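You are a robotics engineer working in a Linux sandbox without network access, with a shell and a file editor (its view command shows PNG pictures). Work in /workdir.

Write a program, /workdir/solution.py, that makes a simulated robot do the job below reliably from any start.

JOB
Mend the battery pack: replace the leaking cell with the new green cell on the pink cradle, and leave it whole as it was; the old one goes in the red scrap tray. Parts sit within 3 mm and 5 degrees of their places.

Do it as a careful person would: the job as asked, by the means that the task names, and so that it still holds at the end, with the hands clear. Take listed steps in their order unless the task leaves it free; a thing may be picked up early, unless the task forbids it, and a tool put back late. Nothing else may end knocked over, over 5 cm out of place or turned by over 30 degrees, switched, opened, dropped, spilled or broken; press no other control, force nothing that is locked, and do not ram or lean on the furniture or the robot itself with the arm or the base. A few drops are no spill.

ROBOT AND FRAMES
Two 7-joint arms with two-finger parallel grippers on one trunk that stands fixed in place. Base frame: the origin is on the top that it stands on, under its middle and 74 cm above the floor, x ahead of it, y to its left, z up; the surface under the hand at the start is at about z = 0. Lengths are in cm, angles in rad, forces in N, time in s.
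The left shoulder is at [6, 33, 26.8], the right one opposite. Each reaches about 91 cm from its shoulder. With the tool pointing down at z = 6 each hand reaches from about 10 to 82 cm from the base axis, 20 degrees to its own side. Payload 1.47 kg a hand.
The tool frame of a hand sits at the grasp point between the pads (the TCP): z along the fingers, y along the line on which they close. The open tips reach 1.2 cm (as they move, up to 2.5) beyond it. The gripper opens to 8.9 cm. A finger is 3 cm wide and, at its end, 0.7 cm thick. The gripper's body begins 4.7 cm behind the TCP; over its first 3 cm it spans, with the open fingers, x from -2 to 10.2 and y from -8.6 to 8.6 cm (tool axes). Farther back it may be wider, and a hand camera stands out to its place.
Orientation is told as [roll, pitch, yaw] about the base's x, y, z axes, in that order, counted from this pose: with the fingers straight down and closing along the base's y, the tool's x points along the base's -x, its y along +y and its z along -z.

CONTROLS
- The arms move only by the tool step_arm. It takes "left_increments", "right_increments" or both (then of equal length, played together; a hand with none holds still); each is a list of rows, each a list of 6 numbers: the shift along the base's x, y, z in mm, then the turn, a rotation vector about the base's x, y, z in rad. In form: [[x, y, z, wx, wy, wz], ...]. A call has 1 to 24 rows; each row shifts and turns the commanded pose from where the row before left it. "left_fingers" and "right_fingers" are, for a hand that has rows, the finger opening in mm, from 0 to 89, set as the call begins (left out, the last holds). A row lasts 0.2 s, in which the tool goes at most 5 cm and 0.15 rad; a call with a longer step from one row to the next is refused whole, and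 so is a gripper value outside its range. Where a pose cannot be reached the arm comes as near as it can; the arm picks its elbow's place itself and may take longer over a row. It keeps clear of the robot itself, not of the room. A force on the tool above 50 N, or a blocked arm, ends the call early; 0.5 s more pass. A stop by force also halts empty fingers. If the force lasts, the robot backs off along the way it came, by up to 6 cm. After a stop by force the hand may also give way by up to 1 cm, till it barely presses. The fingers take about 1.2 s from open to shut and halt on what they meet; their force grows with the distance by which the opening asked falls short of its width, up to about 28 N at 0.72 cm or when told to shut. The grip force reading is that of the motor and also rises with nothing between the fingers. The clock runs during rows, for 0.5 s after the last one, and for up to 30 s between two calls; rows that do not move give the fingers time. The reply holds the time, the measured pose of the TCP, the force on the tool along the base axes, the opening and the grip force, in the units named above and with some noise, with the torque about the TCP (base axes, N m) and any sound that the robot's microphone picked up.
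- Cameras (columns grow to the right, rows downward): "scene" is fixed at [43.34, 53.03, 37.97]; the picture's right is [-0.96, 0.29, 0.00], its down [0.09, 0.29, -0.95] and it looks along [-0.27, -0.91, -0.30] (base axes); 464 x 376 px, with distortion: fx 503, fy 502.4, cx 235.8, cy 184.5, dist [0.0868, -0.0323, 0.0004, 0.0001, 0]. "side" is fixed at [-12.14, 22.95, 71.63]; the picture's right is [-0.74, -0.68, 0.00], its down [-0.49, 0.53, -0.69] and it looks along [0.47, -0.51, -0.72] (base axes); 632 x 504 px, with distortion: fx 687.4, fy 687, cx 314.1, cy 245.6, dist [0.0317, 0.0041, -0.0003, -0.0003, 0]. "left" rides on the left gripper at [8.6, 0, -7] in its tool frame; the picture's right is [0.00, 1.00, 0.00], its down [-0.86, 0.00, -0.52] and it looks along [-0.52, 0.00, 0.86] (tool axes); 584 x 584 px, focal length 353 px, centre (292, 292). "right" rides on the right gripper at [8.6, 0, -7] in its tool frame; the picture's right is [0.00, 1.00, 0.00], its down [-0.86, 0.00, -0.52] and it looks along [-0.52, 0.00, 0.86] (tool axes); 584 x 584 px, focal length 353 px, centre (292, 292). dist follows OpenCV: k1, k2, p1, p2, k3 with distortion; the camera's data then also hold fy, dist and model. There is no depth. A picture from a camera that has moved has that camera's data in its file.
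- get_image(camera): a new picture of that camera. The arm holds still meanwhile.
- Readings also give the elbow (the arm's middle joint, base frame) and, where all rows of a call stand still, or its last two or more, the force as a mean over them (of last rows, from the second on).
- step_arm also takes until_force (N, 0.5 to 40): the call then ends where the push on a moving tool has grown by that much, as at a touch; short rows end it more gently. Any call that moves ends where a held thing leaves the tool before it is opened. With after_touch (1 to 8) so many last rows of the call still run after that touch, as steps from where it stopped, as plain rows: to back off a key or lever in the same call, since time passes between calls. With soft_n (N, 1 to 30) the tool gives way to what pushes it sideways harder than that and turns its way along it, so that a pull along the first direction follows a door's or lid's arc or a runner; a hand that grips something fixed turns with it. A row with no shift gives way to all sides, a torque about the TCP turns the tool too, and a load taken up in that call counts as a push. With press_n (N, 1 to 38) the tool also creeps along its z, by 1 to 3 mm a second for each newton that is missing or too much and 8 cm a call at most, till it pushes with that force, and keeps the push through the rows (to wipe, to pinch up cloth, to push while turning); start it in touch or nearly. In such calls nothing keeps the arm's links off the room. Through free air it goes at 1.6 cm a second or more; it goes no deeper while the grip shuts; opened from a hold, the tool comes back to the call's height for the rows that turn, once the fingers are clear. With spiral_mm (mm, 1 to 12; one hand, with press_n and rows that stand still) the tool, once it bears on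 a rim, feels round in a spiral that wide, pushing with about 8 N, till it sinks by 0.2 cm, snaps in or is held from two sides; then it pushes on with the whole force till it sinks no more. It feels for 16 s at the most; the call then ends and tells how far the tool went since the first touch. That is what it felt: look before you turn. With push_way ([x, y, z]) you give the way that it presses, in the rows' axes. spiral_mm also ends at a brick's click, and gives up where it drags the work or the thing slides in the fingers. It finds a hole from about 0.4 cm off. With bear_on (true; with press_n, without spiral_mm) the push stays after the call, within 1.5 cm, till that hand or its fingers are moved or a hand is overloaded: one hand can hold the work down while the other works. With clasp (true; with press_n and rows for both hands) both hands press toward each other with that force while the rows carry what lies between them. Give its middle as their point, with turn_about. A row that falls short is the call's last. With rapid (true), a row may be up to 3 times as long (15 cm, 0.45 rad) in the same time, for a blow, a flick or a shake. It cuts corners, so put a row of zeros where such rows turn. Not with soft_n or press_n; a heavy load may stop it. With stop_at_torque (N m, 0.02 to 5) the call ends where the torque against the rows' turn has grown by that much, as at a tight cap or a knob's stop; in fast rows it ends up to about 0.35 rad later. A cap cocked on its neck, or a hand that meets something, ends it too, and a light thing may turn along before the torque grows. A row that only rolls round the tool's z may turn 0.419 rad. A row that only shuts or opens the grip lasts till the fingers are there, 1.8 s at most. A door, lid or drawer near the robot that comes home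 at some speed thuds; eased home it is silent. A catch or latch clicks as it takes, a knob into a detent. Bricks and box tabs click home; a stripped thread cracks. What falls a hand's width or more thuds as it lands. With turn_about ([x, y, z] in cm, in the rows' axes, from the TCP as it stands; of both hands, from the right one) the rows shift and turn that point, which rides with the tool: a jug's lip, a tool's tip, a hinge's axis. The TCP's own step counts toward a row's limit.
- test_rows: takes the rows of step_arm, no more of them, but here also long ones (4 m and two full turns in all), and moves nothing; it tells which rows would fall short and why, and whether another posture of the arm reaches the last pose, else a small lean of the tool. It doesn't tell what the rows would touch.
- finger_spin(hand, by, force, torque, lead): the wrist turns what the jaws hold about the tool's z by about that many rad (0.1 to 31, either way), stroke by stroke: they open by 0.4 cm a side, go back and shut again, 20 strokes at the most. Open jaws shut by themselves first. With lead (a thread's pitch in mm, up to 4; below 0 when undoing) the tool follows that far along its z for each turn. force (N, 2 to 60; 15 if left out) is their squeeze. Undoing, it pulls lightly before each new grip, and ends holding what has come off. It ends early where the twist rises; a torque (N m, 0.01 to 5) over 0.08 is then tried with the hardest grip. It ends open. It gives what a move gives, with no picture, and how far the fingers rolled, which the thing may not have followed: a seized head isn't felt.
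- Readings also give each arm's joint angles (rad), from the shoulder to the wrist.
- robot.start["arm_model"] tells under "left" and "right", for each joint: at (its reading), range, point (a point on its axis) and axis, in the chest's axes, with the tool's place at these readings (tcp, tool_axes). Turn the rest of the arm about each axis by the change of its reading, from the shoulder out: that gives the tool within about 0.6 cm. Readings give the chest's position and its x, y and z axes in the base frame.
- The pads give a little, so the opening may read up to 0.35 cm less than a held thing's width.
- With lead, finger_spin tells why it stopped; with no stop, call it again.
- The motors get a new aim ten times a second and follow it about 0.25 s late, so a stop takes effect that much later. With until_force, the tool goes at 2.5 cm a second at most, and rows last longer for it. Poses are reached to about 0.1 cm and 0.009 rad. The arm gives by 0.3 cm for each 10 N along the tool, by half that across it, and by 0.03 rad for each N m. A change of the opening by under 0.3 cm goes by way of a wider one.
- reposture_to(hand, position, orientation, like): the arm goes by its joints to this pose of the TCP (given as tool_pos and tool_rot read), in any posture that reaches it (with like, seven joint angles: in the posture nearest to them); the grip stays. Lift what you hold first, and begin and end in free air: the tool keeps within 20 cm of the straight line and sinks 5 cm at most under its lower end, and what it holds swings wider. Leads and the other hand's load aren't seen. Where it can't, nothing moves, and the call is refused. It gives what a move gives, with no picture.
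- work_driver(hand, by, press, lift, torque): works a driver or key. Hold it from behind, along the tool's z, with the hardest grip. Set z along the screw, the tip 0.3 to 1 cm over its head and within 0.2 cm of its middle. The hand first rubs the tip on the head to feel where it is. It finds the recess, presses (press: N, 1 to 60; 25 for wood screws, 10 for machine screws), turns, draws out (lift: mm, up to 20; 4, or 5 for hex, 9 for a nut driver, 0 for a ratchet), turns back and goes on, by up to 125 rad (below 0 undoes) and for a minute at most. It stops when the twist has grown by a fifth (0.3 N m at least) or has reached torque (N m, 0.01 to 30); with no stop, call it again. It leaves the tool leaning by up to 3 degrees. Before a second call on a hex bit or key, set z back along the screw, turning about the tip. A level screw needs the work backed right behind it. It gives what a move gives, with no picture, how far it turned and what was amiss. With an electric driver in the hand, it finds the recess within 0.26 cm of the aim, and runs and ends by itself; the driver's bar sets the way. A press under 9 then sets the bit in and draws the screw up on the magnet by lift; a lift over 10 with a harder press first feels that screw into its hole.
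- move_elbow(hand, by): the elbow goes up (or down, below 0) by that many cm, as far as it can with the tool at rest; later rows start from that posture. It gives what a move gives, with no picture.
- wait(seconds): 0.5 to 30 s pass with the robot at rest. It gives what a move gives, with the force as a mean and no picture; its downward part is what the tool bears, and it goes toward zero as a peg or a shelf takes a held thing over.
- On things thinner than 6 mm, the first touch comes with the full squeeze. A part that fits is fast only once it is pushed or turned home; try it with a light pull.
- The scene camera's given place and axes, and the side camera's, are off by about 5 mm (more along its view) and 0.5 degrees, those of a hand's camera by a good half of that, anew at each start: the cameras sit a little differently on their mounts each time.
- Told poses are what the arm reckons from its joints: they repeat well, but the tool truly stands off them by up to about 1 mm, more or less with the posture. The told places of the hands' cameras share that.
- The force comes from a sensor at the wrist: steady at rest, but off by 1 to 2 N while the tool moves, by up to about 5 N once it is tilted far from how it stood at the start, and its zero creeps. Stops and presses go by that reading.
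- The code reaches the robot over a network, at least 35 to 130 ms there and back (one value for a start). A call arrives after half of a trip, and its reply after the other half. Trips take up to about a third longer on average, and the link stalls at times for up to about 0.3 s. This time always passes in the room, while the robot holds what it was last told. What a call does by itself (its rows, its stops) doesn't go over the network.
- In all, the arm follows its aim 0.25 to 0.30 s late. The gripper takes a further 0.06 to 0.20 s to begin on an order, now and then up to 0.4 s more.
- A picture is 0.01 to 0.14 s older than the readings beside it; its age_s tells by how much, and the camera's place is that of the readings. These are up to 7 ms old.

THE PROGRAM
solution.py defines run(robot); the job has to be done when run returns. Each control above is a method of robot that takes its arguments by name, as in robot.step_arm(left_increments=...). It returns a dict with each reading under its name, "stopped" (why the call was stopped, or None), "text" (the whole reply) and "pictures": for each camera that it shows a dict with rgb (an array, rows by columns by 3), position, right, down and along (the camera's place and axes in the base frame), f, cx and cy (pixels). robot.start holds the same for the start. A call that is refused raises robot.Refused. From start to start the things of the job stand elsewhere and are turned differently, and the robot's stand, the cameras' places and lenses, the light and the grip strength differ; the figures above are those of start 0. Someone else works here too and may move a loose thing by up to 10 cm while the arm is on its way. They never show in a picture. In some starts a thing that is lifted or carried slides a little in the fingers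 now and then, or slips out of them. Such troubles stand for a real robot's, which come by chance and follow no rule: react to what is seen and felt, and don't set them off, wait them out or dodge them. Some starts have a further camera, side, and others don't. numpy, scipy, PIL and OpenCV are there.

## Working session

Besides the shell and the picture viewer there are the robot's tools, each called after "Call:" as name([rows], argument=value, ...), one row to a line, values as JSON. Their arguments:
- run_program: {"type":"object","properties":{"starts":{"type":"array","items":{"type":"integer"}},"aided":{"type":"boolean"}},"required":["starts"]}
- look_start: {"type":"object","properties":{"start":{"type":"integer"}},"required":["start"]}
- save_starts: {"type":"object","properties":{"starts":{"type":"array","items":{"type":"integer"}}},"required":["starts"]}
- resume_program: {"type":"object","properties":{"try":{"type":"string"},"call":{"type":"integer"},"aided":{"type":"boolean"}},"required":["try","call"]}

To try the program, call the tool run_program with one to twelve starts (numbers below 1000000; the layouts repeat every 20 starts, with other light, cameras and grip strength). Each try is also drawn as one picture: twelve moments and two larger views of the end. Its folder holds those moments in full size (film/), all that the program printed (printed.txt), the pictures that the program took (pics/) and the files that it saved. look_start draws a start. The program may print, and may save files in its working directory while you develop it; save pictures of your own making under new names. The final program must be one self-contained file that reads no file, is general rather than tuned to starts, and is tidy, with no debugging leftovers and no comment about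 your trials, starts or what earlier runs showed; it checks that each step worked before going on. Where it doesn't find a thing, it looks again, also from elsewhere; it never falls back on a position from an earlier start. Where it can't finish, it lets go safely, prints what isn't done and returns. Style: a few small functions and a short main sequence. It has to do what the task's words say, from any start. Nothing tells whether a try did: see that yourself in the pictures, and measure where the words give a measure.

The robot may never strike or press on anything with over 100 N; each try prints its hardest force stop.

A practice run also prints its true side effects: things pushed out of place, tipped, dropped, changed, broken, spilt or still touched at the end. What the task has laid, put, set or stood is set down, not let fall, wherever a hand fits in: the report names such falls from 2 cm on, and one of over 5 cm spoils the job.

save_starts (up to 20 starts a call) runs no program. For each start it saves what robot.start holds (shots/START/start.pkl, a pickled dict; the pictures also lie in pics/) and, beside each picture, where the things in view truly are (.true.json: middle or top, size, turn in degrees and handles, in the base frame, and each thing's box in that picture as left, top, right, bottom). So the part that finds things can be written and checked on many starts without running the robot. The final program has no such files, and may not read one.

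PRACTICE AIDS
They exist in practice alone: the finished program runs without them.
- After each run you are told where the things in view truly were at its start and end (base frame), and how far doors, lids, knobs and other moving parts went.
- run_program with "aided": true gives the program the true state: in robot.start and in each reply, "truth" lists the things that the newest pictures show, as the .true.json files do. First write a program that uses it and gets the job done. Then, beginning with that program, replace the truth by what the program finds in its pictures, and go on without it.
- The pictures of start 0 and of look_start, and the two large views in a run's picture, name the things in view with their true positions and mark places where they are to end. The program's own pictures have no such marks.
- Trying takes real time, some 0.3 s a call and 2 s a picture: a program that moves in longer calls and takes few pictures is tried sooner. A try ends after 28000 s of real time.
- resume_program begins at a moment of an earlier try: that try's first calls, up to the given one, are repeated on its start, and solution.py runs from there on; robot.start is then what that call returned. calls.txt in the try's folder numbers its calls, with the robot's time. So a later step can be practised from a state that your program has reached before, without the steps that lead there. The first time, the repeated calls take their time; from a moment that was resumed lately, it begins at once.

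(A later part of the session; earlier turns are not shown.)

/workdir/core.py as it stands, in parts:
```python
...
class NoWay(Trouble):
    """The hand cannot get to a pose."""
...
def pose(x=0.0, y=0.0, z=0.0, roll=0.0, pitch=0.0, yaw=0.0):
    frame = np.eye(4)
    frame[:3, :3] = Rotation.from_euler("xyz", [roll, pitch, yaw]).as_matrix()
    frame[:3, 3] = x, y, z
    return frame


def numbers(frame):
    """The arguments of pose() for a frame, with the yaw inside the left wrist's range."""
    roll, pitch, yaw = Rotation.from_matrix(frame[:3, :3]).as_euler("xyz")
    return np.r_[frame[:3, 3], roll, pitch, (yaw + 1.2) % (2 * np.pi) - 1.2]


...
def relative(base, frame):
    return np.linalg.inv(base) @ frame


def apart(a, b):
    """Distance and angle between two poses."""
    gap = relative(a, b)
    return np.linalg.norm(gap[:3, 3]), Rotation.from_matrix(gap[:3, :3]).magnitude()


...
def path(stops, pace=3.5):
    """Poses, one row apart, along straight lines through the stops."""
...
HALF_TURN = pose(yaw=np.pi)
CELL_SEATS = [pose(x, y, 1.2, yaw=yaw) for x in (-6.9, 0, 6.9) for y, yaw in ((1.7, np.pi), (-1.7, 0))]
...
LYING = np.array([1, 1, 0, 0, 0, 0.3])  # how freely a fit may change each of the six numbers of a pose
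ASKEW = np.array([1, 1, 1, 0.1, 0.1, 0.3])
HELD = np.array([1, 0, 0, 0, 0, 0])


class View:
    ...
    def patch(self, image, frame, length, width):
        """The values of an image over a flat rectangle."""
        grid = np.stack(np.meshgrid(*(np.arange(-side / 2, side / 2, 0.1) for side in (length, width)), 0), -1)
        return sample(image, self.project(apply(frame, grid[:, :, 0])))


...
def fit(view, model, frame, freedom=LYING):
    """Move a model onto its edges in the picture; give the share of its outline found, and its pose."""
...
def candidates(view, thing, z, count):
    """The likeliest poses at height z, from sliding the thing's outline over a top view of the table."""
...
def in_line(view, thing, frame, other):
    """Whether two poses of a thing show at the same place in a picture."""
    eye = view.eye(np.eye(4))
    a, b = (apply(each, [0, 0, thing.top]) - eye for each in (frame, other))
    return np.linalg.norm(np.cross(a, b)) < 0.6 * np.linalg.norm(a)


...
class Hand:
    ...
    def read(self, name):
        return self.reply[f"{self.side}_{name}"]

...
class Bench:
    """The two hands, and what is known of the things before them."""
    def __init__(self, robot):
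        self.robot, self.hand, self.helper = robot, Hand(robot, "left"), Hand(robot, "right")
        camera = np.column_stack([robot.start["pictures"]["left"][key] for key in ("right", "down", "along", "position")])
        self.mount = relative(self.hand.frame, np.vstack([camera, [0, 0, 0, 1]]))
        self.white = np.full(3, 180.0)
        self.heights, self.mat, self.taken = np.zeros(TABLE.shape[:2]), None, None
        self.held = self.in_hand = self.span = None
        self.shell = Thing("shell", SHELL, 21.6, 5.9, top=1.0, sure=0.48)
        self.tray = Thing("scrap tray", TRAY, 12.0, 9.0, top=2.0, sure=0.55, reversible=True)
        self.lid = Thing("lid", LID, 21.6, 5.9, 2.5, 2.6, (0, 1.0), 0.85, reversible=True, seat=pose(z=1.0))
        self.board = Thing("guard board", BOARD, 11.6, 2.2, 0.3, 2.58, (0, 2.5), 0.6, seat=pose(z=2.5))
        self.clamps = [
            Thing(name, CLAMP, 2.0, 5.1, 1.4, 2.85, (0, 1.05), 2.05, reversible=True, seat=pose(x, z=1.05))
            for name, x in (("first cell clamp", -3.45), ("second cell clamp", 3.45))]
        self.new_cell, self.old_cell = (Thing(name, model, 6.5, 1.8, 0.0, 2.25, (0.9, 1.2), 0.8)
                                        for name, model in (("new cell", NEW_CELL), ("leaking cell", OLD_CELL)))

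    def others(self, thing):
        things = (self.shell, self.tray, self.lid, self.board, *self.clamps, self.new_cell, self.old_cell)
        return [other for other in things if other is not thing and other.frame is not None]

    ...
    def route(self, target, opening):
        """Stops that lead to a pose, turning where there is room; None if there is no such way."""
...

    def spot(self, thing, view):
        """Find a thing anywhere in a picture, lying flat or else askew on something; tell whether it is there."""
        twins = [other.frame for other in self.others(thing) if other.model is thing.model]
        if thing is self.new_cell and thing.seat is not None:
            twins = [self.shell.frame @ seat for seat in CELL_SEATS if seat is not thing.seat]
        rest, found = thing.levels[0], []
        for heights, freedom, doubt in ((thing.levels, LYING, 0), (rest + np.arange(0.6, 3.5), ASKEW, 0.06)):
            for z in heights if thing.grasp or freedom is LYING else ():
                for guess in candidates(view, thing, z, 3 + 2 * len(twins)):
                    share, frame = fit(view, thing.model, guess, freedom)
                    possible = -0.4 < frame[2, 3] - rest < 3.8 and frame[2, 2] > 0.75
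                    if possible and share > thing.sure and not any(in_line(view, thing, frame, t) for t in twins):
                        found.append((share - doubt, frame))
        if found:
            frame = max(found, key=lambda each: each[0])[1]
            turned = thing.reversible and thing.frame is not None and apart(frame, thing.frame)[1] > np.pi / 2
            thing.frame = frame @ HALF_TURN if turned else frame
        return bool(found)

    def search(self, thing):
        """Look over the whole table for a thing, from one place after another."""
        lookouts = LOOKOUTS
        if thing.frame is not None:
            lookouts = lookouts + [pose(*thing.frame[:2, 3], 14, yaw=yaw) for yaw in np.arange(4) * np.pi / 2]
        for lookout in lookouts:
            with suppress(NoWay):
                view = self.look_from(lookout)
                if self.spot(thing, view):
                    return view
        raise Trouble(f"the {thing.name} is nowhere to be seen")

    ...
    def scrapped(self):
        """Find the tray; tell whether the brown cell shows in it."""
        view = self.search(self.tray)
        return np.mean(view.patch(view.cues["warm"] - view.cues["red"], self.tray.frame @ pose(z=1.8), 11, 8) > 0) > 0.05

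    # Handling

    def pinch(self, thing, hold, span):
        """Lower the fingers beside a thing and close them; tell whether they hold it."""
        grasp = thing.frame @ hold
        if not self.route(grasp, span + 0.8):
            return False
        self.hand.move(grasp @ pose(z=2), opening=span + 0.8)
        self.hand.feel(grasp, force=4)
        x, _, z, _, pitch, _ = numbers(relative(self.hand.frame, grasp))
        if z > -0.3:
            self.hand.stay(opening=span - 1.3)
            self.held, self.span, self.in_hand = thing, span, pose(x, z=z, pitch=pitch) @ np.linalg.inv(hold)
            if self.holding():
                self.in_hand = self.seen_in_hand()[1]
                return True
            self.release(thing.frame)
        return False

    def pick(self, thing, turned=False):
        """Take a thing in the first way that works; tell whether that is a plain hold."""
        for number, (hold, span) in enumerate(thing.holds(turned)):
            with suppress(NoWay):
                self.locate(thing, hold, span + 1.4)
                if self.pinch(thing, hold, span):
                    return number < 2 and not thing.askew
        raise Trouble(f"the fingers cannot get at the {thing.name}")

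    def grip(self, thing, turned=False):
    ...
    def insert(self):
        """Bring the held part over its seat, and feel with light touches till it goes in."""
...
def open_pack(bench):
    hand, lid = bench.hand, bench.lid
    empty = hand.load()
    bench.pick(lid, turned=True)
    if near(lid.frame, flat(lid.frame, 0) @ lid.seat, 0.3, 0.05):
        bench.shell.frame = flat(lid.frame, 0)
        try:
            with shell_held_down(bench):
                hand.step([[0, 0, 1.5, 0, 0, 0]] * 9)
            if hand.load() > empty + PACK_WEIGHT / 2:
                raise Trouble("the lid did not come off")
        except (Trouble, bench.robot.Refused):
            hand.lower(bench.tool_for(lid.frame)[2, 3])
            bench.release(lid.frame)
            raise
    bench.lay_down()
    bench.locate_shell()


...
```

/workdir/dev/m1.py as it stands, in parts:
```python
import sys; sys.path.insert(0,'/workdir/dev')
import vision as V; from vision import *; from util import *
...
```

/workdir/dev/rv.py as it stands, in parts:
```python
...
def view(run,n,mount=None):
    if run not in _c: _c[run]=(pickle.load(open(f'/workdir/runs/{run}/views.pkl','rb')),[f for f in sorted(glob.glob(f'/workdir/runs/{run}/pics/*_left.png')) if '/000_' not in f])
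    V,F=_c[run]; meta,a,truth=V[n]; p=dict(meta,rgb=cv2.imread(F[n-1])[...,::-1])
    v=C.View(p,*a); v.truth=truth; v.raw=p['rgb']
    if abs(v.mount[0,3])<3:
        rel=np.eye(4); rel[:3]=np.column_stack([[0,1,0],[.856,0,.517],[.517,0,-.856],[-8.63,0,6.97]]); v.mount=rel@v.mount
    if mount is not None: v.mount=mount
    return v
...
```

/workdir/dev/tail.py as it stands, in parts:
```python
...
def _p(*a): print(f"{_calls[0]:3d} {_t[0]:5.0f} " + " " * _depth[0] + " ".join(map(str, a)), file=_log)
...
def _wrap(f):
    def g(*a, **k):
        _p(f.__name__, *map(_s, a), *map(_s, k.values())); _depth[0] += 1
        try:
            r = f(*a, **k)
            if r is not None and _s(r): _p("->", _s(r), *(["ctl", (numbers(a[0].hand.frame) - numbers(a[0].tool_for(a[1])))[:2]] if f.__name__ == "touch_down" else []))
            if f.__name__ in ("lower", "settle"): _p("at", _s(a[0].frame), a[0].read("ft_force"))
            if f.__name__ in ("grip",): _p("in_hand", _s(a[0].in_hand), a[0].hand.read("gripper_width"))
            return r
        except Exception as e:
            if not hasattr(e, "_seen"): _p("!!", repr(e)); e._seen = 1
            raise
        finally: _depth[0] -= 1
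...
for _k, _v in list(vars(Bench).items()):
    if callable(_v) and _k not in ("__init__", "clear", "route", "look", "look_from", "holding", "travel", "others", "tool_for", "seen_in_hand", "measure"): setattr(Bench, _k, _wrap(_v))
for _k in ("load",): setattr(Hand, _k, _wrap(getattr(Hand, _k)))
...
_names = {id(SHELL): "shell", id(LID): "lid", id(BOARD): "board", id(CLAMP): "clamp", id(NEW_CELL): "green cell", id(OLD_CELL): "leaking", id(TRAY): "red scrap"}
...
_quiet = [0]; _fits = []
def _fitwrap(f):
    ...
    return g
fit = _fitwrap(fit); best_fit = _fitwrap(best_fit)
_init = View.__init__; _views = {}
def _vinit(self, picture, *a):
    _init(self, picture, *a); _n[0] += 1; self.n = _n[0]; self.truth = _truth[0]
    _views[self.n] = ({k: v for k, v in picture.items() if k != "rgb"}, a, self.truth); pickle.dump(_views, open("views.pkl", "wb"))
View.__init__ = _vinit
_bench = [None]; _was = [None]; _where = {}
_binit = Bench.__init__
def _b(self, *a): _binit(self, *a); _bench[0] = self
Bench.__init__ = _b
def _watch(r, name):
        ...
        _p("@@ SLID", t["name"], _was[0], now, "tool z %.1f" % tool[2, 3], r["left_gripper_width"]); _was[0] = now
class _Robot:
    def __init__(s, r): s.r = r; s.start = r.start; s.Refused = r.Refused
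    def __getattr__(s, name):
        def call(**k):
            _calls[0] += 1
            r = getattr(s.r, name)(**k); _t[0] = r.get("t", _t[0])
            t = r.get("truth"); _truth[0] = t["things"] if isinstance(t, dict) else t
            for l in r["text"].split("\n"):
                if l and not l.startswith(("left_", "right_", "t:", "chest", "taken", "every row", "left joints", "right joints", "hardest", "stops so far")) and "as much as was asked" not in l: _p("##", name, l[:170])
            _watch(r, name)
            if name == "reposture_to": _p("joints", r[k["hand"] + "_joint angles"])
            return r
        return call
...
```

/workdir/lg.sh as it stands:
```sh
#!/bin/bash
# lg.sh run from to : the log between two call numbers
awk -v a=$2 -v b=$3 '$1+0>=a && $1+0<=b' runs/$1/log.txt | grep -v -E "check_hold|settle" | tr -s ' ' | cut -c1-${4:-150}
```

```bash
cd /workdir && cat > dev/ed.py <<'E'
s=open('/workdir/core.py').read()
def rep(a,b):
    global s
    assert s.count(a)>=1,a
    s=s.replace(a,b)
def between(a,b,new):
    global s
    i=s.index(a); j=s.index(b,i) if b else len(s)
    s=s[:i]+new+s[j:]
def save():
    compile(s,'core','exec'); open('/workdir/core.py','w').write(s)
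    for i,l in enumerate(s.split('\n')):
        if len(l)>120: print('long',i+1,l)
    open('/workdir/solution.py','w').write(s+open('/workdir/dev/tail.py').read())
E
python3 - <<'E'
t=open('/workdir/dev/tail.py').read()
t=t.replace('''"seen_in_hand", "measure")''','''"seen_in_hand", "measure", "spot", "locate", "locate_shell", "grip", "pick")''')
t=t.replace('''in ("grip",): _p("in_hand"''','''in ("pinch",) and r: _p("in_hand"''')
t=t.replace('''fit = _fitwrap(fit); best_fit = _fitwrap(best_fit)''','''fit = _fitwrap(fit)
_spot = Bench.spot
def _spotw(self, thing, view):
    _quiet[0] += 1
    try: r = _spot(self, thing, view)
    finally: _quiet[0] -= 1
    _p("spot", f"v{view.n}", thing.name, r, "askew" if r and thing.askew else "")
    if r: fit(view, thing.model, thing.frame, HELD * 0)
    return r
Bench.spot = _spotw''')
t=t.replace('''            r = getattr(s.r, name)(**k); _t[0]''','''            r = _inject(s.r, name, k); _t[0]''')
t=t.replace('''class _Robot:''','''_DROPS = 3; _carry = [0, None, None]; _rng = [None]
def _inject(R, name, k):
    b = _bench[0]
    if _rng[0] is None:
        _rng[0] = np.random.default_rng(int(R.start["pictures"]["left"]["rgb"].sum())); _rng.append(set(_rng[0].choice(12, _DROPS, False) + 1))
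    if b and b.held is not _carry[1]:
        _carry[1] = b.held
        if b.held: _carry[0] += 1
        _carry[2] = None if _carry[0] not in _rng[1] or not b.held else _rng[0].uniform(1, 14)
    rows = k.get("left_increments")
    if name == "step_arm" and _carry[2] is not None and rows and len(k) == 1 and b.helper.frame[2, 3] > 20:
        d = np.cumsum(np.linalg.norm(np.array(rows)[:, :3], axis=1)) / 10
        if d[-1] > _carry[2]:
            i = int(np.searchsorted(d, _carry[2])); _carry[2] = None
            R.step_arm(left_increments=rows[:i + 1])
            r = R.step_arm(left_increments=[[0] * 6], left_fingers=10 * b.span + 4)
            r = R.step_arm(left_increments=[[0] * 6] * 3, left_fingers=10 * b.span - 13)
            t = r["truth"]; t = t["things"] if isinstance(t, dict) else t
            t = [x for x in t if _names[id(b.held.model)] in x["name"] and "centre" in x]
            t = sorted(t, key=lambda x: np.linalg.norm(np.subtract(x["centre"], r["left_tool_pos"])))[:1]
            _p("@@ DROP", b.held.name, r["left_tool_pos"], [(x["centre"], x["yaw"], x["tilt"]) for x in t])
            return dict(r, stopped="the held thing left the tool")
        _carry[2] -= d[-1]
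    return getattr(R, name)(**k)
class _Robot:''')
open('/workdir/dev/tail.py','w').write(t)
import sys; sys.path.insert(0,'/workdir/dev')
from ed import *
rep('''ASKEW = np.array([1, 1, 1, 0.1, 0.1, 0.3])
''','''ASKEW = np.array([1, 1, 1, 0.1, 0.1, 0.3])
TIPPED = np.array([1, 1, 1, 0, 0.1, 0.3])
''')
between('    def spot(self','    def search(','''    def guesses(self, thing, view):
        """Poses to begin a fit from, each with its freedom: flat on the table, in its seat, or askew on something."""
        rest, count = thing.levels[0], 12 if thing is self.new_cell and thing.seat is not None else 4
        yield from ((guess, LYING) for guess in candidates(view, thing, rest, count))
        if thing.seat is not None and self.shell.frame is not None:
            yield self.shell.frame @ thing.seat, LYING
        if thing not in (self.shell, self.tray):
            freedom = TIPPED if thing in (self.new_cell, self.old_cell) else ASKEW
            for z in rest + np.arange(0.6, 3.5):
                yield from ((guess, freedom) for guess in candidates(view, thing, z, count))

    def credible(self, thing, view, frame):
        """Whether a thing can lie like this, and is not mixed up with another of its kind."""
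        twins = [other.frame for other in self.others(thing) if other.model is thing.model]
        if thing is self.new_cell and thing.seat is not None:
            twins = [self.shell.frame @ seat for seat in CELL_SEATS if seat is not thing.seat]
        if self.shell in self.others(thing) and np.all(abs(relative(self.shell.frame, frame)[:3, 3]) < (10, 2.6, 0.91)):
            return False
        within_bounds = -0.4 < frame[2, 3] - thing.levels[0] < 3.8 and frame[2, 2] > 0.75
        return within_bounds and not any(in_line(view, thing, frame, twin) for twin in twins)

    def spot(self, thing, view):
        """Find a thing anywhere in a picture; tell whether it is there."""
        found = []
        for guess, freedom in self.guesses(thing, view):
            share, frame = fit(view, thing.model, guess, freedom)
            if share > thing.sure and self.credible(thing, view, frame):
                found.append((share + 0.06 * (freedom is LYING), frame))
        if found:
            frame = max(found, key=lambda each: each[0])[1]
            turned = thing.reversible and thing.frame is not None and apart(frame, thing.frame)[1] > np.pi / 2
            thing.frame = frame @ HALF_TURN if turned else frame
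        return bool(found)

''')
rep('''        view = self.search(self.tray)
        return np.mean(view.patch(view.cues["warm"] - view.cues["red"], self.tray.frame @ pose(z=1.8), 11, 8) > 0) > 0.05
''','''        view = self.search(self.tray)
        brown = view.patch(view.cues["warm"] - view.cues["red"], self.tray.frame @ pose(z=1.8), 11, 8) > 0
        return brown.mean() > 0.05
''')
rep('2.5, 2.6, (0, 1.0), 0.85','2.5, 2.6, (1.0,), 0.85')
rep('''    bench.pick(lid, turned=True)
''','''    bench.pick(lid, turned=True)
    lid.levels = (0, lid.seat[2, 3])
''')
rep('''                    return number < 2 and not thing.askew
''','''                    return number < 2 and not thing.askew
                thing.frame = pose(z=0.01) @ thing.frame  # no longer known to lie flat
''')
rep('''        grasp = thing.frame @ hold
        if not self.route(grasp, span + 0.8):
            return False
''','''        grasp = thing.frame @ hold
        if not self.route(grasp, span + 0.8):
            raise NoWay("there is no room for the hand")
''')
save()
E
cat > /tmp/a.py <<'E'
import sys; sys.path.insert(0,'/workdir/dev')
from rv import *
import time
class R: start={"pictures":{"left":{k:[1,0,0] for k in ("right","down","along","position")}},"left_tool_pos":[0,0,0],"left_tool_rot":[0,0,0]}
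for run in ('014_start20','014_start23','014_start27'):
    b=C.Bench(R); t=time.time()
    for th,n in ((b.lid,1),(b.new_cell,6),(b.tray,6)):
        print(run,th.name,b.spot(th,view(run,n)),C.numbers(th.frame),'%.1f'%(time.time()-t))
E
python3 /tmp/a.py
```

```text
long 410         camera = np.column_stack([robot.start["pictures"]["left"][key] for key in ("right", "down", "along", "position")])
014_start20 lid True [ 28.082 -10.759   1.      0.      0.      1.572] 1.6
014_start20 new cell True [ 14.824 -15.264   0.9     0.      0.      4.387] 3.3
014_start20 scrap tray True [ 29.798 -33.152   0.      0.      0.      0.002] 3.8
014_start23 lid True [ 18.484 -15.792   1.      0.      0.      1.576] 1.4
014_start23 new cell True [ 25.173 -27.507   0.9     0.      0.      2.073] 2.6
014_start23 scrap tray True [ 19.736 -38.127   0.      0.      0.     -0.   ] 3.0
014_start27 lid True [ 28.159 -15.779   1.673   0.003  -0.002   1.57 ] 1.2
014_start27 new cell True [ 40.604 -11.275   0.9     0.      0.      4.329] 2.4
014_start27 scrap tray True [ 38.253 -24.105   0.      0.      0.      1.423] 2.7
```

Call:
run_program(starts=[28,36,37,38,39,41,45,47], aided=true)

```text
start 28: the program ran to its end; ended at 571 s after 478 calls; force stops 0; side effects: none; picture: runs/015_start28/film.png
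truly, at the start (base frame, cm): green cell middle [35.2, -14.1, 0.9], turned -157.0 degrees; battery pack lid middle [23.3, -11.0, 2.2], turned -90.0 degrees; scrap top [24.8, -33.2, 0.4], turned 0.0 degrees; battery leaflet middle [54.0, -16.1, 13.3], turned -101.0 degrees; red scrap tray middle [24.8, -33.2, 1.1], turned 0.0 degrees; copier memory module middle [39.3, 15.9, 2.3], turned -90.0 degrees; copier memory module middle [39.3, 19.9, 2.3], turned -90.0 degrees; pink cradle middle [23.3, 6.2, 0.5], turned 0.0 degrees; square case fan middle [39.3, 24.9, 3.4], turned -90.0 degrees; battery pack shell middle [23.3, -12.3, 1.5], turned -90.0 degrees; parts rack middle [32.3, 20.4, 0.9], turned -90.0 degrees; gold heat sink middle [29.8, 24.4, 2.8], turned -90.0 degrees
truly, at the end (base frame, cm): green cell middle [21.5, -4.0, 1.2], turned -91.0 degrees; green cell middle [21.5, -10.9, 1.2], turned -89.0 degrees; green cell middle [21.4, -17.8, 1.2], turned -92.0 degrees; green cell middle [24.9, -4.0, 1.2], turned 89.0 degrees; green cell middle [24.9, -11.0, 1.2], turned 89.0 degrees; green cell middle [24.8, -17.8, 1.2], turned 89.0 degrees; white cell clamp middle [23.2, -7.4, 1.8], turned -90.0 degrees; white cell clamp middle [23.2, -14.3, 1.8], turned -91.0 degrees; blue guard board middle [23.2, -10.9, 2.8], turned -90.0 degrees; battery pack lid middle [14.0, -14.5, 1.3], turned -90.0 degrees; leaking cell middle [24.8, -33.2, 1.3], turned -90.0 degrees; scrap top [24.8, -33.2, 0.4], turned 0.0 degrees; battery pack shell middle [23.2, -12.2, 1.5], turned -91.0 degrees; red scrap tray middle [24.8, -33.2, 1.1], turned 0.0 degrees; battery leaflet middle [54.0, -16.1, 13.3], turned -101.0 degrees; pink cradle middle [23.3, 6.2, 0.5], turned 0.0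 degrees
Setback: the left hand did not get where it should: the held thing left the tool
Setback: the left hand did not get where it should: the held thing left the tool
Setback: the shell is not where it was
Setback: the shell is not where it was
Setback: the shell is not where it was
Setback: the shell is not where it was
Setback: the shell is not where it was
Setback: the shell is not where it was
Not done: close the pack

start 36: the program ran to its end; ended at 546 s after 474 calls; force stops 0; side effects: none; picture: runs/015_start36/film.png
truly, at the start (base frame, cm): green cell middle [15.0, -4.7, 0.9], turned 42.0 degrees; battery pack lid middle [28.3, -11.0, 2.2], turned -90.0 degrees; scrap top [29.8, -33.2, 0.4], turned 0.0 degrees; battery leaflet middle [56.8, -12.6, 13.3], turned -73.0 degrees; red scrap tray middle [29.8, -33.2, 1.1], turned 0.0 degrees; copier memory module middle [44.3, 15.9, 2.3], turned -90.0 degrees; copier memory module middle [44.3, 19.9, 2.3], turned -90.0 degrees; black power module middle [34.8, 17.4, 2.7], turned -90.0 degrees; pink cradle middle [28.3, 6.2, 0.5], turned 0.0 degrees; square case fan middle [44.3, 24.9, 3.4], turned -90.0 degrees; parts rack middle [37.3, 20.4, 0.9], turned -90.0 degrees; knurled thumb nut middle [27.8, 15.2, 2.4], turned 90.0 degrees; battery pack shell middle [28.3, -12.3, 1.5], turned -90.0 degrees
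truly, at the end (base frame, cm): green cell middle [26.3, -4.1, 1.2], turned -90.0 degrees; green cell middle [26.4, -11.0, 1.2], turned -89.0 degrees; green cell middle [26.4, -17.9, 1.2], turned -91.0 degrees; green cell middle [29.7, -4.1, 1.2], turned 90.0 degrees; green cell middle [29.8, -11.0, 1.2], turned 90.0 degrees; green cell middle [29.8, -17.9, 1.2], turned 90.0 degrees; white cell clamp middle [28.1, -7.5, 1.8], turned -90.0 degrees; white cell clamp middle [28.1, -14.4, 1.8], turned -90.0 degrees; blue guard board middle [28.2, -11.0, 2.8], turned -90.0 degrees; battery pack lid middle [18.9, -18.1, 1.3], turned -90.0 degrees; leaking cell middle [29.8, -33.3, 1.3], turned -90.0 degrees; scrap top [29.8, -33.2, 0.4], turned 0.0 degrees; battery pack shell middle [28.1, -12.3, 1.5], turned -90.0 degrees; red scrap tray middle [29.8, -33.2, 1.1], turned 0.0 degrees; battery leaflet middle [56.8, -12.6, 13.3], turned -73.0 degrees; pink cradle middle [28.3, 6.2, 0.5], turned 0.0 degrees
Setback: the left hand did not get where it should: the held thing left the tool
Setback: the left hand did not get where it should: the held thing left the tool
Setback: the left hand did not get where it should: the held thing left the tool
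Setback: the shell is not where it was
Setback: the shell is not where it was
Setback: the shell is not where it was
Setback: the shell is not where it was
Setback: the shell is not where it was
Not done: close the pack

start 37: the program ran to its end; ended at 647 s after 450 calls; force stops 0; side effects: none; picture: runs/015_start37/film.png
truly, at the start (base frame, cm): green cell middle [7.8, -12.2, 0.9], turned 3.0 degrees; battery pack lid middle [28.3, -11.0, 2.2], turned -90.0 degrees; scrap top [29.8, -33.2, 0.4], turned 0.0 degrees; red scrap tray middle [29.8, -33.2, 1.1], turned 0.0 degrees; copier memory module middle [44.3, 15.9, 2.3], turned -90.0 degrees; battery leaflet middle [53.4, -24.0, 13.3], turned -89.0 degrees; copier memory module middle [44.3, 19.9, 2.3], turned -90.0 degrees; black power module middle [34.8, 17.4, 2.7], turned -90.0 degrees; pink cradle middle [28.3, 6.2, 0.5], turned 0.0 degrees; square case fan middle [44.3, 24.9, 3.4], turned -90.0 degrees; parts rack middle [37.3, 20.4, 0.9], turned -90.0 degrees; battery pack shell middle [28.3, -12.3, 1.5], turned -90.0 degrees; gold heat sink middle [34.8, 24.4, 2.8], turned -90.0 degrees
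truly, at the end (base frame, cm): green cell middle [26.3, -5.4, 1.2], turned -90.0 degrees; green cell middle [7.8, -12.2, 0.9], turned 3.0 degrees; green cell middle [26.3, -19.2, 1.2], turned -90.0 degrees; green cell middle [29.8, -5.4, 1.2], turned 90.0 degrees; green cell middle [29.7, -12.3, 1.2], turned 89.0 degrees; green cell middle [29.7, -19.2, 1.2], turned 90.0 degrees; white cell clamp middle [37.2, -1.6, 0.7], turned 90.0 degrees; white cell clamp middle [36.6, -22.6, 0.7], turned 30.0 degrees; blue guard board middle [35.6, -11.4, 0.3], turned -90.0 degrees; battery pack lid middle [19.2, -11.0, 1.3], turned -90.0 degrees; leaking cell middle [26.3, -12.3, 1.2], turned -91.0 degrees; scrap top [29.8, -33.2, 0.4], turned 0.0 degrees; battery pack shell middle [28.1, -13.6, 1.5], turned -90.0 degrees; red scrap tray middle [29.8, -33.2, 1.1], turned 0.0 degrees; battery leaflet middle [53.4, -24.0, 13.3], turned -89.0 degrees; pink cradle middle [28.3, 6.2, 0.5], turned 0.0 degrees
Setback: the left hand did not get where it should: the held thing left the tool
Setback: the first cell clamp is not where it was
Setback: the first cell clamp is not where it was
Setback: the first cell clamp is not where it was
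Setback: the second cell clamp is not where it was
Setback: the second cell clamp is not where it was
Setback: the second cell clamp is not where it was
Setback: the second cell clamp is not where it was
Setback: the second cell clamp is not where it was
Not done: take out the second cell clamp; put the leaking cell in the scrap tray; put in the new cell; put in the second cell clamp; put in the first cell clamp; put in the guard board; close the pack

start 38: the program ran to its end; ended at 491 s after 447 calls; force stops 0; side effects: none; picture: runs/015_start38/film.png
truly, at the start (base frame, cm): green cell middle [31.6, 5.1, 0.9], turned -98.0 degrees; battery pack lid middle [23.3, -11.0, 2.2], turned -90.0 degrees; scrap top [24.8, -33.2, 0.4], turned 0.0 degrees; battery leaflet middle [51.4, -14.5, 13.3], turned -74.0 degrees; copier memory module middle [39.3, 15.9, 2.3], turned -90.0 degrees; battery pack shell middle [23.3, -12.3, 1.5], turned -90.0 degrees; red scrap tray middle [24.8, -33.2, 1.1], turned 0.0 degrees; pink cradle middle [23.3, 6.2, 0.5], turned 0.0 degrees; black power module middle [29.8, 17.4, 2.7], turned -90.0 degrees; parts rack middle [32.3, 20.4, 0.9], turned -90.0 degrees; knurled thumb nut middle [22.8, 15.2, 2.4], turned 90.0 degrees; knurled thumb nut middle [22.8, 20.7, 2.4], turned 90.0 degrees
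truly, at the end (base frame, cm): green cell middle [21.3, -4.0, 1.2], turned -90.0 degrees; green cell middle [21.4, -10.9, 1.2], turned -90.0 degrees; green cell middle [21.2, -17.8, 1.2], turned -91.0 degrees; green cell middle [24.8, -4.0, 1.2], turned 90.0 degrees; green cell middle [24.7, -10.9, 1.2], turned 90.0 degrees; green cell middle [24.7, -17.8, 1.2], turned 90.0 degrees; white cell clamp middle [23.0, -7.4, 1.8], turned -90.0 degrees; white cell clamp middle [23.1, -14.3, 1.8], turned -90.0 degrees; blue guard board middle [23.0, -10.9, 2.8], turned -90.0 degrees; battery pack lid middle [14.0, -14.4, 1.3], turned -91.0 degrees; leaking cell middle [24.9, -33.3, 1.3], turned -90.0 degrees; scrap top [24.8, -33.2, 0.4], turned 0.0 degrees; battery pack shell middle [23.1, -12.2, 1.5], turned -90.0 degrees; red scrap tray middle [24.8, -33.2, 1.1], turned 0.0 degrees; battery leaflet middle [51.4, -14.5, 13.3], turned -74.0 degrees; pink cradle middle [23.3, 6.2, 0.5], turned 0.0 degrees
Setback: the left hand did not get where it should: the held thing left the tool
Setback: the left hand did not get where it should: the held thing left the tool
Setback: the shell is not where it was
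Setback: the shell is not where it was
Setback: the shell is not where it was
Setback: the shell is not where it was
Setback: the shell is not where it was
Not done: close the pack

start 39: the program ran to its end; ended at 591 s after 466 calls; force stops 0; side effects: none; picture: runs/015_start39/film.png
truly, at the start (base frame, cm): green cell middle [17.4, -22.9, 0.9], turned -48.0 degrees; battery pack lid middle [28.3, -11.0, 2.2], turned -90.0 degrees; scrap top [29.8, -33.2, 0.4], turned 0.0 degrees; copier memory module middle [44.3, 15.9, 2.3], turned -90.0 degrees; battery leaflet middle [54.6, -21.5, 13.3], turned -107.0 degrees; copier memory module middle [44.3, 19.9, 2.3], turned -90.0 degrees; black power module middle [34.8, 17.4, 2.7], turned -90.0 degrees; pink cradle middle [28.3, 6.2, 0.5], turned 0.0 degrees; red scrap tray middle [29.8, -33.2, 1.1], turned 0.0 degrees; square case fan middle [44.3, 24.9, 3.4], turned -90.0 degrees; parts rack middle [37.3, 20.4, 0.9], turned -90.0 degrees; knurled thumb nut middle [27.8, 15.2, 2.4], turned 90.0 degrees; battery pack shell middle [28.3, -12.3, 1.5], turned -90.0 degrees; gold heat sink middle [34.8, 24.4, 2.8], turned -90.0 degrees; knurled thumb nut middle [27.8, 20.7, 2.4], turned 90.0 degrees; purple boot stick middle [27.8, 25.4, 3.3], turned -90.0 degrees
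truly, at the end (base frame, cm): green cell middle [26.5, -4.1, 1.2], turned -90.0 degrees; green cell middle [26.6, -10.9, 1.2], turned -90.0 degrees; green cell middle [26.4, -17.9, 1.2], turned -90.0 degrees; green cell middle [29.9, -4.1, 1.2], turned 90.0 degrees; green cell middle [29.9, -11.0, 1.2], turned 90.0 degrees; green cell middle [29.9, -17.9, 1.2], turned 90.0 degrees; white cell clamp middle [28.2, -7.5, 1.8], turned -90.0 degrees; white cell clamp middle [28.2, -14.4, 1.8], turned -90.0 degrees; blue guard board middle [28.3, -11.0, 2.8], turned -90.0 degrees; battery pack lid middle [18.6, -13.3, 1.3], turned -89.0 degrees; leaking cell middle [29.8, -33.2, 1.3], turned -90.0 degrees; scrap top [29.8, -33.2, 0.4], turned 0.0 degrees; battery pack shell middle [28.2, -12.3, 1.5], turned -90.0 degrees; red scrap tray middle [29.8, -33.2, 1.1], turned 0.0 degrees; battery leaflet middle [55.3, -22.0, 13.3], turned -109.0 degrees; pink cradle middle [28.3, 6.2, 0.5], turned 0.0 degrees
Setback: the left hand did not get where it should: the held thing left the tool
Setback: the left hand did not get where it should: the held thing left the tool
Setback: the left hand did not get where it should: the held thing left the tool
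Setback: the lid is not where it was
Setback: the lid is not where it was
Setback: the lid is not where it was
Setback: the lid is not where it was
Not done: close the pack

start 41: the program ran to its end; ended at 543 s after 458 calls; force stops 0; side effects: none; picture: runs/015_start41/film.png
truly, at the start (base frame, cm): green cell middle [30.2, -19.1, 0.9], turned 145.0 degrees; battery pack lid middle [18.3, -16.0, 2.2], turned -90.0 degrees; scrap top [19.8, -38.2, 0.4], turned 0.0 degrees; battery leaflet middle [47.2, -24.5, 13.3], turned -91.0 degrees; copier memory module middle [34.3, 10.9, 2.3], turned -90.0 degrees; red scrap tray middle [19.8, -38.2, 1.1], turned 0.0 degrees; copier memory module middle [34.3, 14.9, 2.3], turned -90.0 degrees; black power module middle [24.8, 12.4, 2.7], turned -90.0 degrees; pink cradle middle [18.3, 1.2, 0.5], turned 0.0 degrees; battery pack shell middle [18.3, -17.3, 1.5], turned -90.0 degrees; square case fan middle [34.3, 19.9, 3.4], turned -90.0 degrees; parts rack middle [27.3, 15.4, 0.9], turned -90.0 degrees; knurled thumb nut middle [17.8, 10.2, 2.4], turned 90.0 degrees
truly, at the end (base frame, cm): green cell middle [16.7, -9.1, 1.2], turned -90.0 degrees; green cell middle [16.6, -16.0, 1.2], turned -89.0 degrees; green cell middle [16.8, -22.9, 1.2], turned -90.0 degrees; green cell middle [20.1, -9.1, 1.2], turned 90.0 degrees; green cell middle [20.1, -16.0, 1.2], turned 91.0 degrees; green cell middle [20.2, -22.9, 1.2], turned 90.0 degrees; white cell clamp middle [18.3, -12.6, 1.8], turned -90.0 degrees; white cell clamp middle [18.4, -19.4, 1.8], turned -90.0 degrees; blue guard board middle [18.3, -16.0, 2.8], turned -90.0 degrees; battery pack lid middle [10.5, -14.3, 1.3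], turned -89.0 degrees; leaking cell middle [19.8, -38.4, 1.3], turned 0.0 degrees; scrap top [19.8, -38.2, 0.4], turned 0.0 degrees; battery pack shell middle [18.4, -17.3, 1.5], turned -90.0 degrees; battery leaflet middle [47.2, -24.5, 13.3], turned -91.0 degrees; red scrap tray middle [19.8, -38.2, 1.1], turned 0.0 degrees; pink cradle middle [18.3, 1.2, 0.5], turned 0.0 degrees
Setback: the left hand did not get where it should: the held thing left the tool
Setback: the left hand did not get where it should: the held thing left the tool
Setback: the left hand did not get where it should: the held thing left the tool
Setback: there is no room to lay the lid aside
Setback: there is no clear way for the hand
Setback: there is no clear way for the hand
Setback: there is no clear way for the hand
Setback: there is no clear way for the hand
Not done: close the pack

start 45: the program ran to its end; ended at 324 s after 244 calls; force stops 0; side effects: none; picture: runs/015_start45/film.png
truly, at the start (base frame, cm): green cell middle [17.2, -3.6, 0.9], turned 176.0 degrees; battery pack lid middle [28.3, -11.0, 2.2], turned -90.0 degrees; scrap top [39.4, -19.3, 0.4], turned 113.0 degrees; copier memory module middle [44.3, 15.9, 2.3], turned -90.0 degrees; black power module middle [34.8, 17.4, 2.7], turned -90.0 degrees; pink cradle middle [28.3, 6.2, 0.5], turned 0.0 degrees; knurled thumb nut middle [27.8, 15.2, 2.4], turned 90.0 degrees; copier memory module middle [44.3, 19.9, 2.3], turned -90.0 degrees; parts rack middle [37.3, 20.4, 0.9], turned -90.0 degrees; battery leaflet middle [59.8, -12.1, 13.3], turned -93.0 degrees; knurled thumb nut middle [27.8, 20.7, 2.4], turned 90.0 degrees; gold heat sink middle [34.8, 24.4, 2.8], turned -90.0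 degrees; square case fan middle [44.3, 24.9, 3.4], turned -90.0 degrees; battery pack shell middle [28.3, -12.3, 1.5], turned -90.0 degrees; purple boot stick middle [27.8, 25.4, 3.3], turned -90.0 degrees; red scrap tray middle [39.4, -19.3, 1.1], turned 113.0 degrees
truly, at the end (base frame, cm): green cell middle [26.4, -4.1, 1.2], turned -91.0 degrees; green cell middle [17.2, -3.6, 0.9], turned 176.0 degrees; green cell middle [26.3, -17.9, 1.2], turned -91.0 degrees; green cell middle [29.8, -4.1, 1.2], turned 89.0 degrees; green cell middle [29.8, -11.0, 1.2], turned 89.0 degrees; green cell middle [29.7, -17.9, 1.2], turned 89.0 degrees; white cell clamp middle [28.1, -7.5, 1.8], turned -91.0 degrees; white cell clamp middle [38.2, -10.9, 1.1], turned 77.0 degrees; blue guard board middle [35.6, -6.1, 0.3], turned -90.0 degrees; battery pack lid middle [19.2, -18.4, 1.3], turned -90.0 degrees; leaking cell middle [26.3, -11.0, 1.2], turned -91.0 degrees; scrap top [39.5, -19.4, 0.4], turned 113.0 degrees; battery pack shell middle [28.1, -12.3, 1.5], turned -91.0 degrees; red scrap tray middle [39.5, -19.4, 1.1], turned 113.0 degrees; pink cradle middle [28.3, 6.2, 0.5], turned 0.0 degrees; battery leaflet middle [59.8, -12.1, 13.3], turned -93.0 degrees
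Setback: the left hand did not get where it should: the held thing left the tool
Setback: the left hand did not get where it should: the held thing left the tool
Setback: the first cell clamp is not where it was
Setback: the first cell clamp is not where it was
Setback: the first cell clamp is not where it was
Not done: take out the first cell clamp; take out the second cell clamp; put the leaking cell in the scrap tray; put in the new cell; put in the second cell clamp; put in the first cell clamp; put in the guard board; close the pack

start 47: the program ran to its end; ended at 513 s after 395 calls; force stops 0; side effects: none; picture: runs/015_start47/film.png
truly, at the start (base frame, cm): green cell middle [40.7, -11.1, 0.9], turned -113.0 degrees; battery pack lid middle [28.3, -16.0, 2.2], turned -90.0 degrees; scrap top [38.3, -24.0, 0.4], turned -98.0 degrees; battery leaflet middle [57.3, -16.5, 13.3], turned -90.0 degrees; red scrap tray middle [38.3, -24.0, 1.1], turned -98.0 degrees; copier memory module middle [44.3, 10.9, 2.3], turned -90.0 degrees; battery pack shell middle [28.3, -17.3, 1.5], turned -90.0 degrees; pink cradle middle [28.3, 1.2, 0.5], turned 0.0 degrees; black power module middle [34.8, 12.4, 2.7], turned -90.0 degrees; copier memory module middle [44.3, 14.9, 2.3], turned -90.0 degrees; knurled thumb nut middle [27.8, 10.2, 2.4], turned 90.0 degrees; parts rack middle [37.3, 15.4, 0.9], turned -90.0 degrees; square case fan middle [44.3, 19.9, 3.4], turned -90.0 degrees; gold heat sink middle [34.8, 19.4, 2.8], turned -90.0 degrees; knurled thumb nut middle [27.8, 15.7, 2.4], turned 90.0 degrees; purple boot stick middle [27.8, 20.4, 3.3], turned -90.0 degrees
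truly, at the end (base frame, cm): green cell middle [26.5, -9.1, 1.2], turned -90.0 degrees; green cell middle [40.7, -11.1, 0.9], turned -113.0 degrees; green cell middle [26.4, -22.9, 1.2], turned -90.0 degrees; green cell middle [29.9, -9.1, 1.2], turned 90.0 degrees; green cell middle [29.9, -16.0, 1.2], turned 90.0 degrees; green cell middle [29.9, -22.9, 1.2], turned 90.0 degrees; white cell clamp middle [21.9, -2.6, 0.7], turned -90.0 degrees; white cell clamp middle [38.3, -1.0, 0.7], turned -90.0 degrees; blue guard board middle [35.6, -10.2, 0.3], turned -85.0 degrees; battery pack lid middle [19.3, -16.0, 1.3], turned -90.0 degrees; leaking cell middle [33.7, -18.8, 0.9], turned -99.0 degrees; scrap top [38.5, -24.3, 0.4], turned -99.0 degrees; battery pack shell middle [28.3, -17.3, 1.5], turned -90.0 degrees; red scrap tray middle [38.5, -24.3, 1.1], turned -99.0 degrees; pink cradle middle [28.3, 1.2, 0.5], turned 0.0 degrees; battery leaflet middle [57.3, -16.5, 13.3], turned -90.0 degrees
Setback: the left hand did not get where it should: the held thing left the tool
Setback: the leaking cell is not where it was
Setback: the leaking cell is not where it was
Setback: the leaking cell is not where it was
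Setback: the leaking cell is not where it was
Not done: put the leaking cell in the scrap tray; put in the new cell; put in the second cell clamp; put in the first cell clamp; put in the guard board; close the pack
```

```bash
cd /workdir && grep -E "@@ DROP" runs/015_*/log.txt | sed 's/runs.015_start//; s/.log.txt//; s/@@ DROP//' | tr -s ' ' | cut -c1-150; grep -E "@@ MOVED.*(leaflet|shell|tray)" runs/015_*/log.txt | sed 's/runs.015_start//; s/.log.txt//' | tr -s ' '; n=$(grep -m1 "@@ DROP" runs/015_start47/log.txt | awk '{print $1}'); ./lg.sh 015_start47 $n $((n+90)) 130 | grep -v "^.* spot .*True $" | head -42
```

```text
28: 66 80 lid [17.88, -11.17, 6.83] [([18.0, -11.1, 2.4], -90.0, 26)]
28:129 158 first cell clamp [29.04, -18.38, 6.79] [([29.1, -18.3, 0.7], -90.0, 0)]
36:108 128 first cell clamp [37.02, -20.82, 6.76] [([36.7, -22.8, 0.7], -103.0, 0)]
36:184 225 new cell [19.82, -8.61, 6.8] [([19.7, -8.6, 3.4], -4.0, 9)]
36:296 350 guard board [35.61, -11.03, 5.07] [([35.7, -11.1, 0.3], -91.0, 0)]
37:112 127 first cell clamp [35.55, -20.05, 6.75] [([36.6, -22.6, 0.7], 30.0, 180)]
38:108 123 first cell clamp [29.25, -18.79, 6.84] [([29.4, -19.0, 0.7], -83.0, 0)]
38:253 288 first cell clamp [32.25, -20.67, 6.77] [([32.0, -18.7, 0.7], -45.0, 0)]
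39: 66 81 lid [23.61, -9.02, 6.86] [([23.7, -9.4, 2.4], -88.0, 26)]
39:163 205 leaking cell [26.47, -10.94, 6.0] [([26.5, -11.0, 1.2], -90.0, 5)]
39:327 396 lid [25.53, -13.34, 6.77] [([24.0, -13.2, 3.2], -89.0, 63)]
41: 91 111 guard board [24.56, -13.71, 6.77] [([24.7, -13.7, 0.3], -89.0, 0)]
41:145 175 second cell clamp [26.95, -3.99, 6.76] [([27.0, -4.0, 0.7], -90.0, 0)]
41:161 197 second cell clamp [26.95, -4.04, 4.85] [([27.0, -4.0, 0.7], -89.0, 0)]
45:108 125 first cell clamp [33.45, -12.29, 6.81] [([33.5, -12.3, 0.7], -97.0, 0)]
45:144 172 first cell clamp [38.9, -10.06, 6.73] [([38.2, -10.9, 1.1], 77.0, 172)]
47:145 173 leaking cell [30.93, -19.03, 6.73] [([33.7, -18.8, 0.9], -99.0, 74)]
37:225 293 @@ MOVED battery pack shell [ 28.3 -12.3 1.5] [ 28.1 -13.1 1.5] -90.0 0
37:362 502 @@ MOVED battery pack shell [ 28.1 -13.1 1.5] [ 28.1 -13.6 1.5] -90.0 0
39:403 509 @@ MOVED battery leaflet [ 54.6 -21.5 13.3] [ 55.3 -22. 13.3] -109.0 0
47:350 451 @@ MOVED red scrap tray [ 38.3 -24. 1.1] [ 38.5 -24.3 1.1] -99.0 0
145 173 @@ DROP leaking cell [30.93, -19.03, 6.73] [([33.7, -18.8, 0.9], -99.0, 74)]
145 178 @@ MOVED blue guard board [ 35.2 -10.3 0.3] [ 35.6 -10.2 0.3] -85.0 0
145 178 @@ SLID leaking cell [ 0.03 0.06 -2.27 7. ] [ 0.26 -2.75 -5.84 74. ] tool z 6.7 0.41
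145 178 free_hand 
145 178 release (30.94 -19.01 4.40|0.003 -0.000 4.706)
147 180 scrapped 
147 180 search scrap tray
151 183 guesses scrap tray 
151 183 -> guesses
151 183 credible scrap tray (38.33 -24.14 0.00|0.000 0.000 1.411)
151 183 -> True
151 183 credible scrap tray (38.33 -24.14 0.00|0.000 0.000 1.412)
151 183 -> True
151 183 credible scrap tray (38.33 -24.14 0.00|0.000 0.000 1.412)
151 183 -> True
151 183 credible scrap tray (38.33 -24.14 0.00|0.000 0.000 1.411)
151 183 -> True
151 183 fit v23 red scrap 0.83 (38.33 -24.14 0.00|0.000 0.000 1.412) err [-0.07 -0.14 -0. ] yaw -99.0 tilt 0
151 183 -> False
155 186 guesses leaking cell 
155 186 -> guesses
155 186 credible leaking cell (33.72 -18.80 0.90|0.000 0.000 4.546)
155 186 -> True
155 186 credible leaking cell (33.75 -18.67 0.58|0.001 0.006 4.551)
155 186 -> True
155 186 fit v24 leaking 0.76 (33.72 -18.80 0.90|0.000 0.000 4.546) err [ 0.02 -0. 0. ] yaw -99.0 tilt 74
159 190 fit v25 leaking 0.74 (33.74 -18.79 0.90|0.000 0.000 4.552) err [0.04 0.01 0. ] yaw -99.0 tilt 74
159 190 pinch leaking cell (0.00 0.00 2.25|0.000 0.000 3.142) 1.80
162 193 -> False
167 200 guesses leaking cell 
167 200 -> guesses
167 200 credible leaking cell (33.77 -18.78 0.90|0.000 0.000 4.548)
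167 200 -> True
167 200 credible leaking cell (29.97 -23.02 0.90|0.000 0.000 1.592)
167 200 -> False
167 200 credible leaking cell (33.75 -18.93 0.63|0.000 -0.043 4.550)
167 200 -> True
167 200 credible leaking cell (30.19 -22.42 1.74|0.000 -0.024 1.575)
167 200 -> True
167 200 credible leaking cell (33.75 -18.93 0.64|0.000 -0.042 4.550)
167 200 -> True
167 200 credible leaking cell (33.75 -18.93 0.64|-0.001 -0.042 4.550)
```

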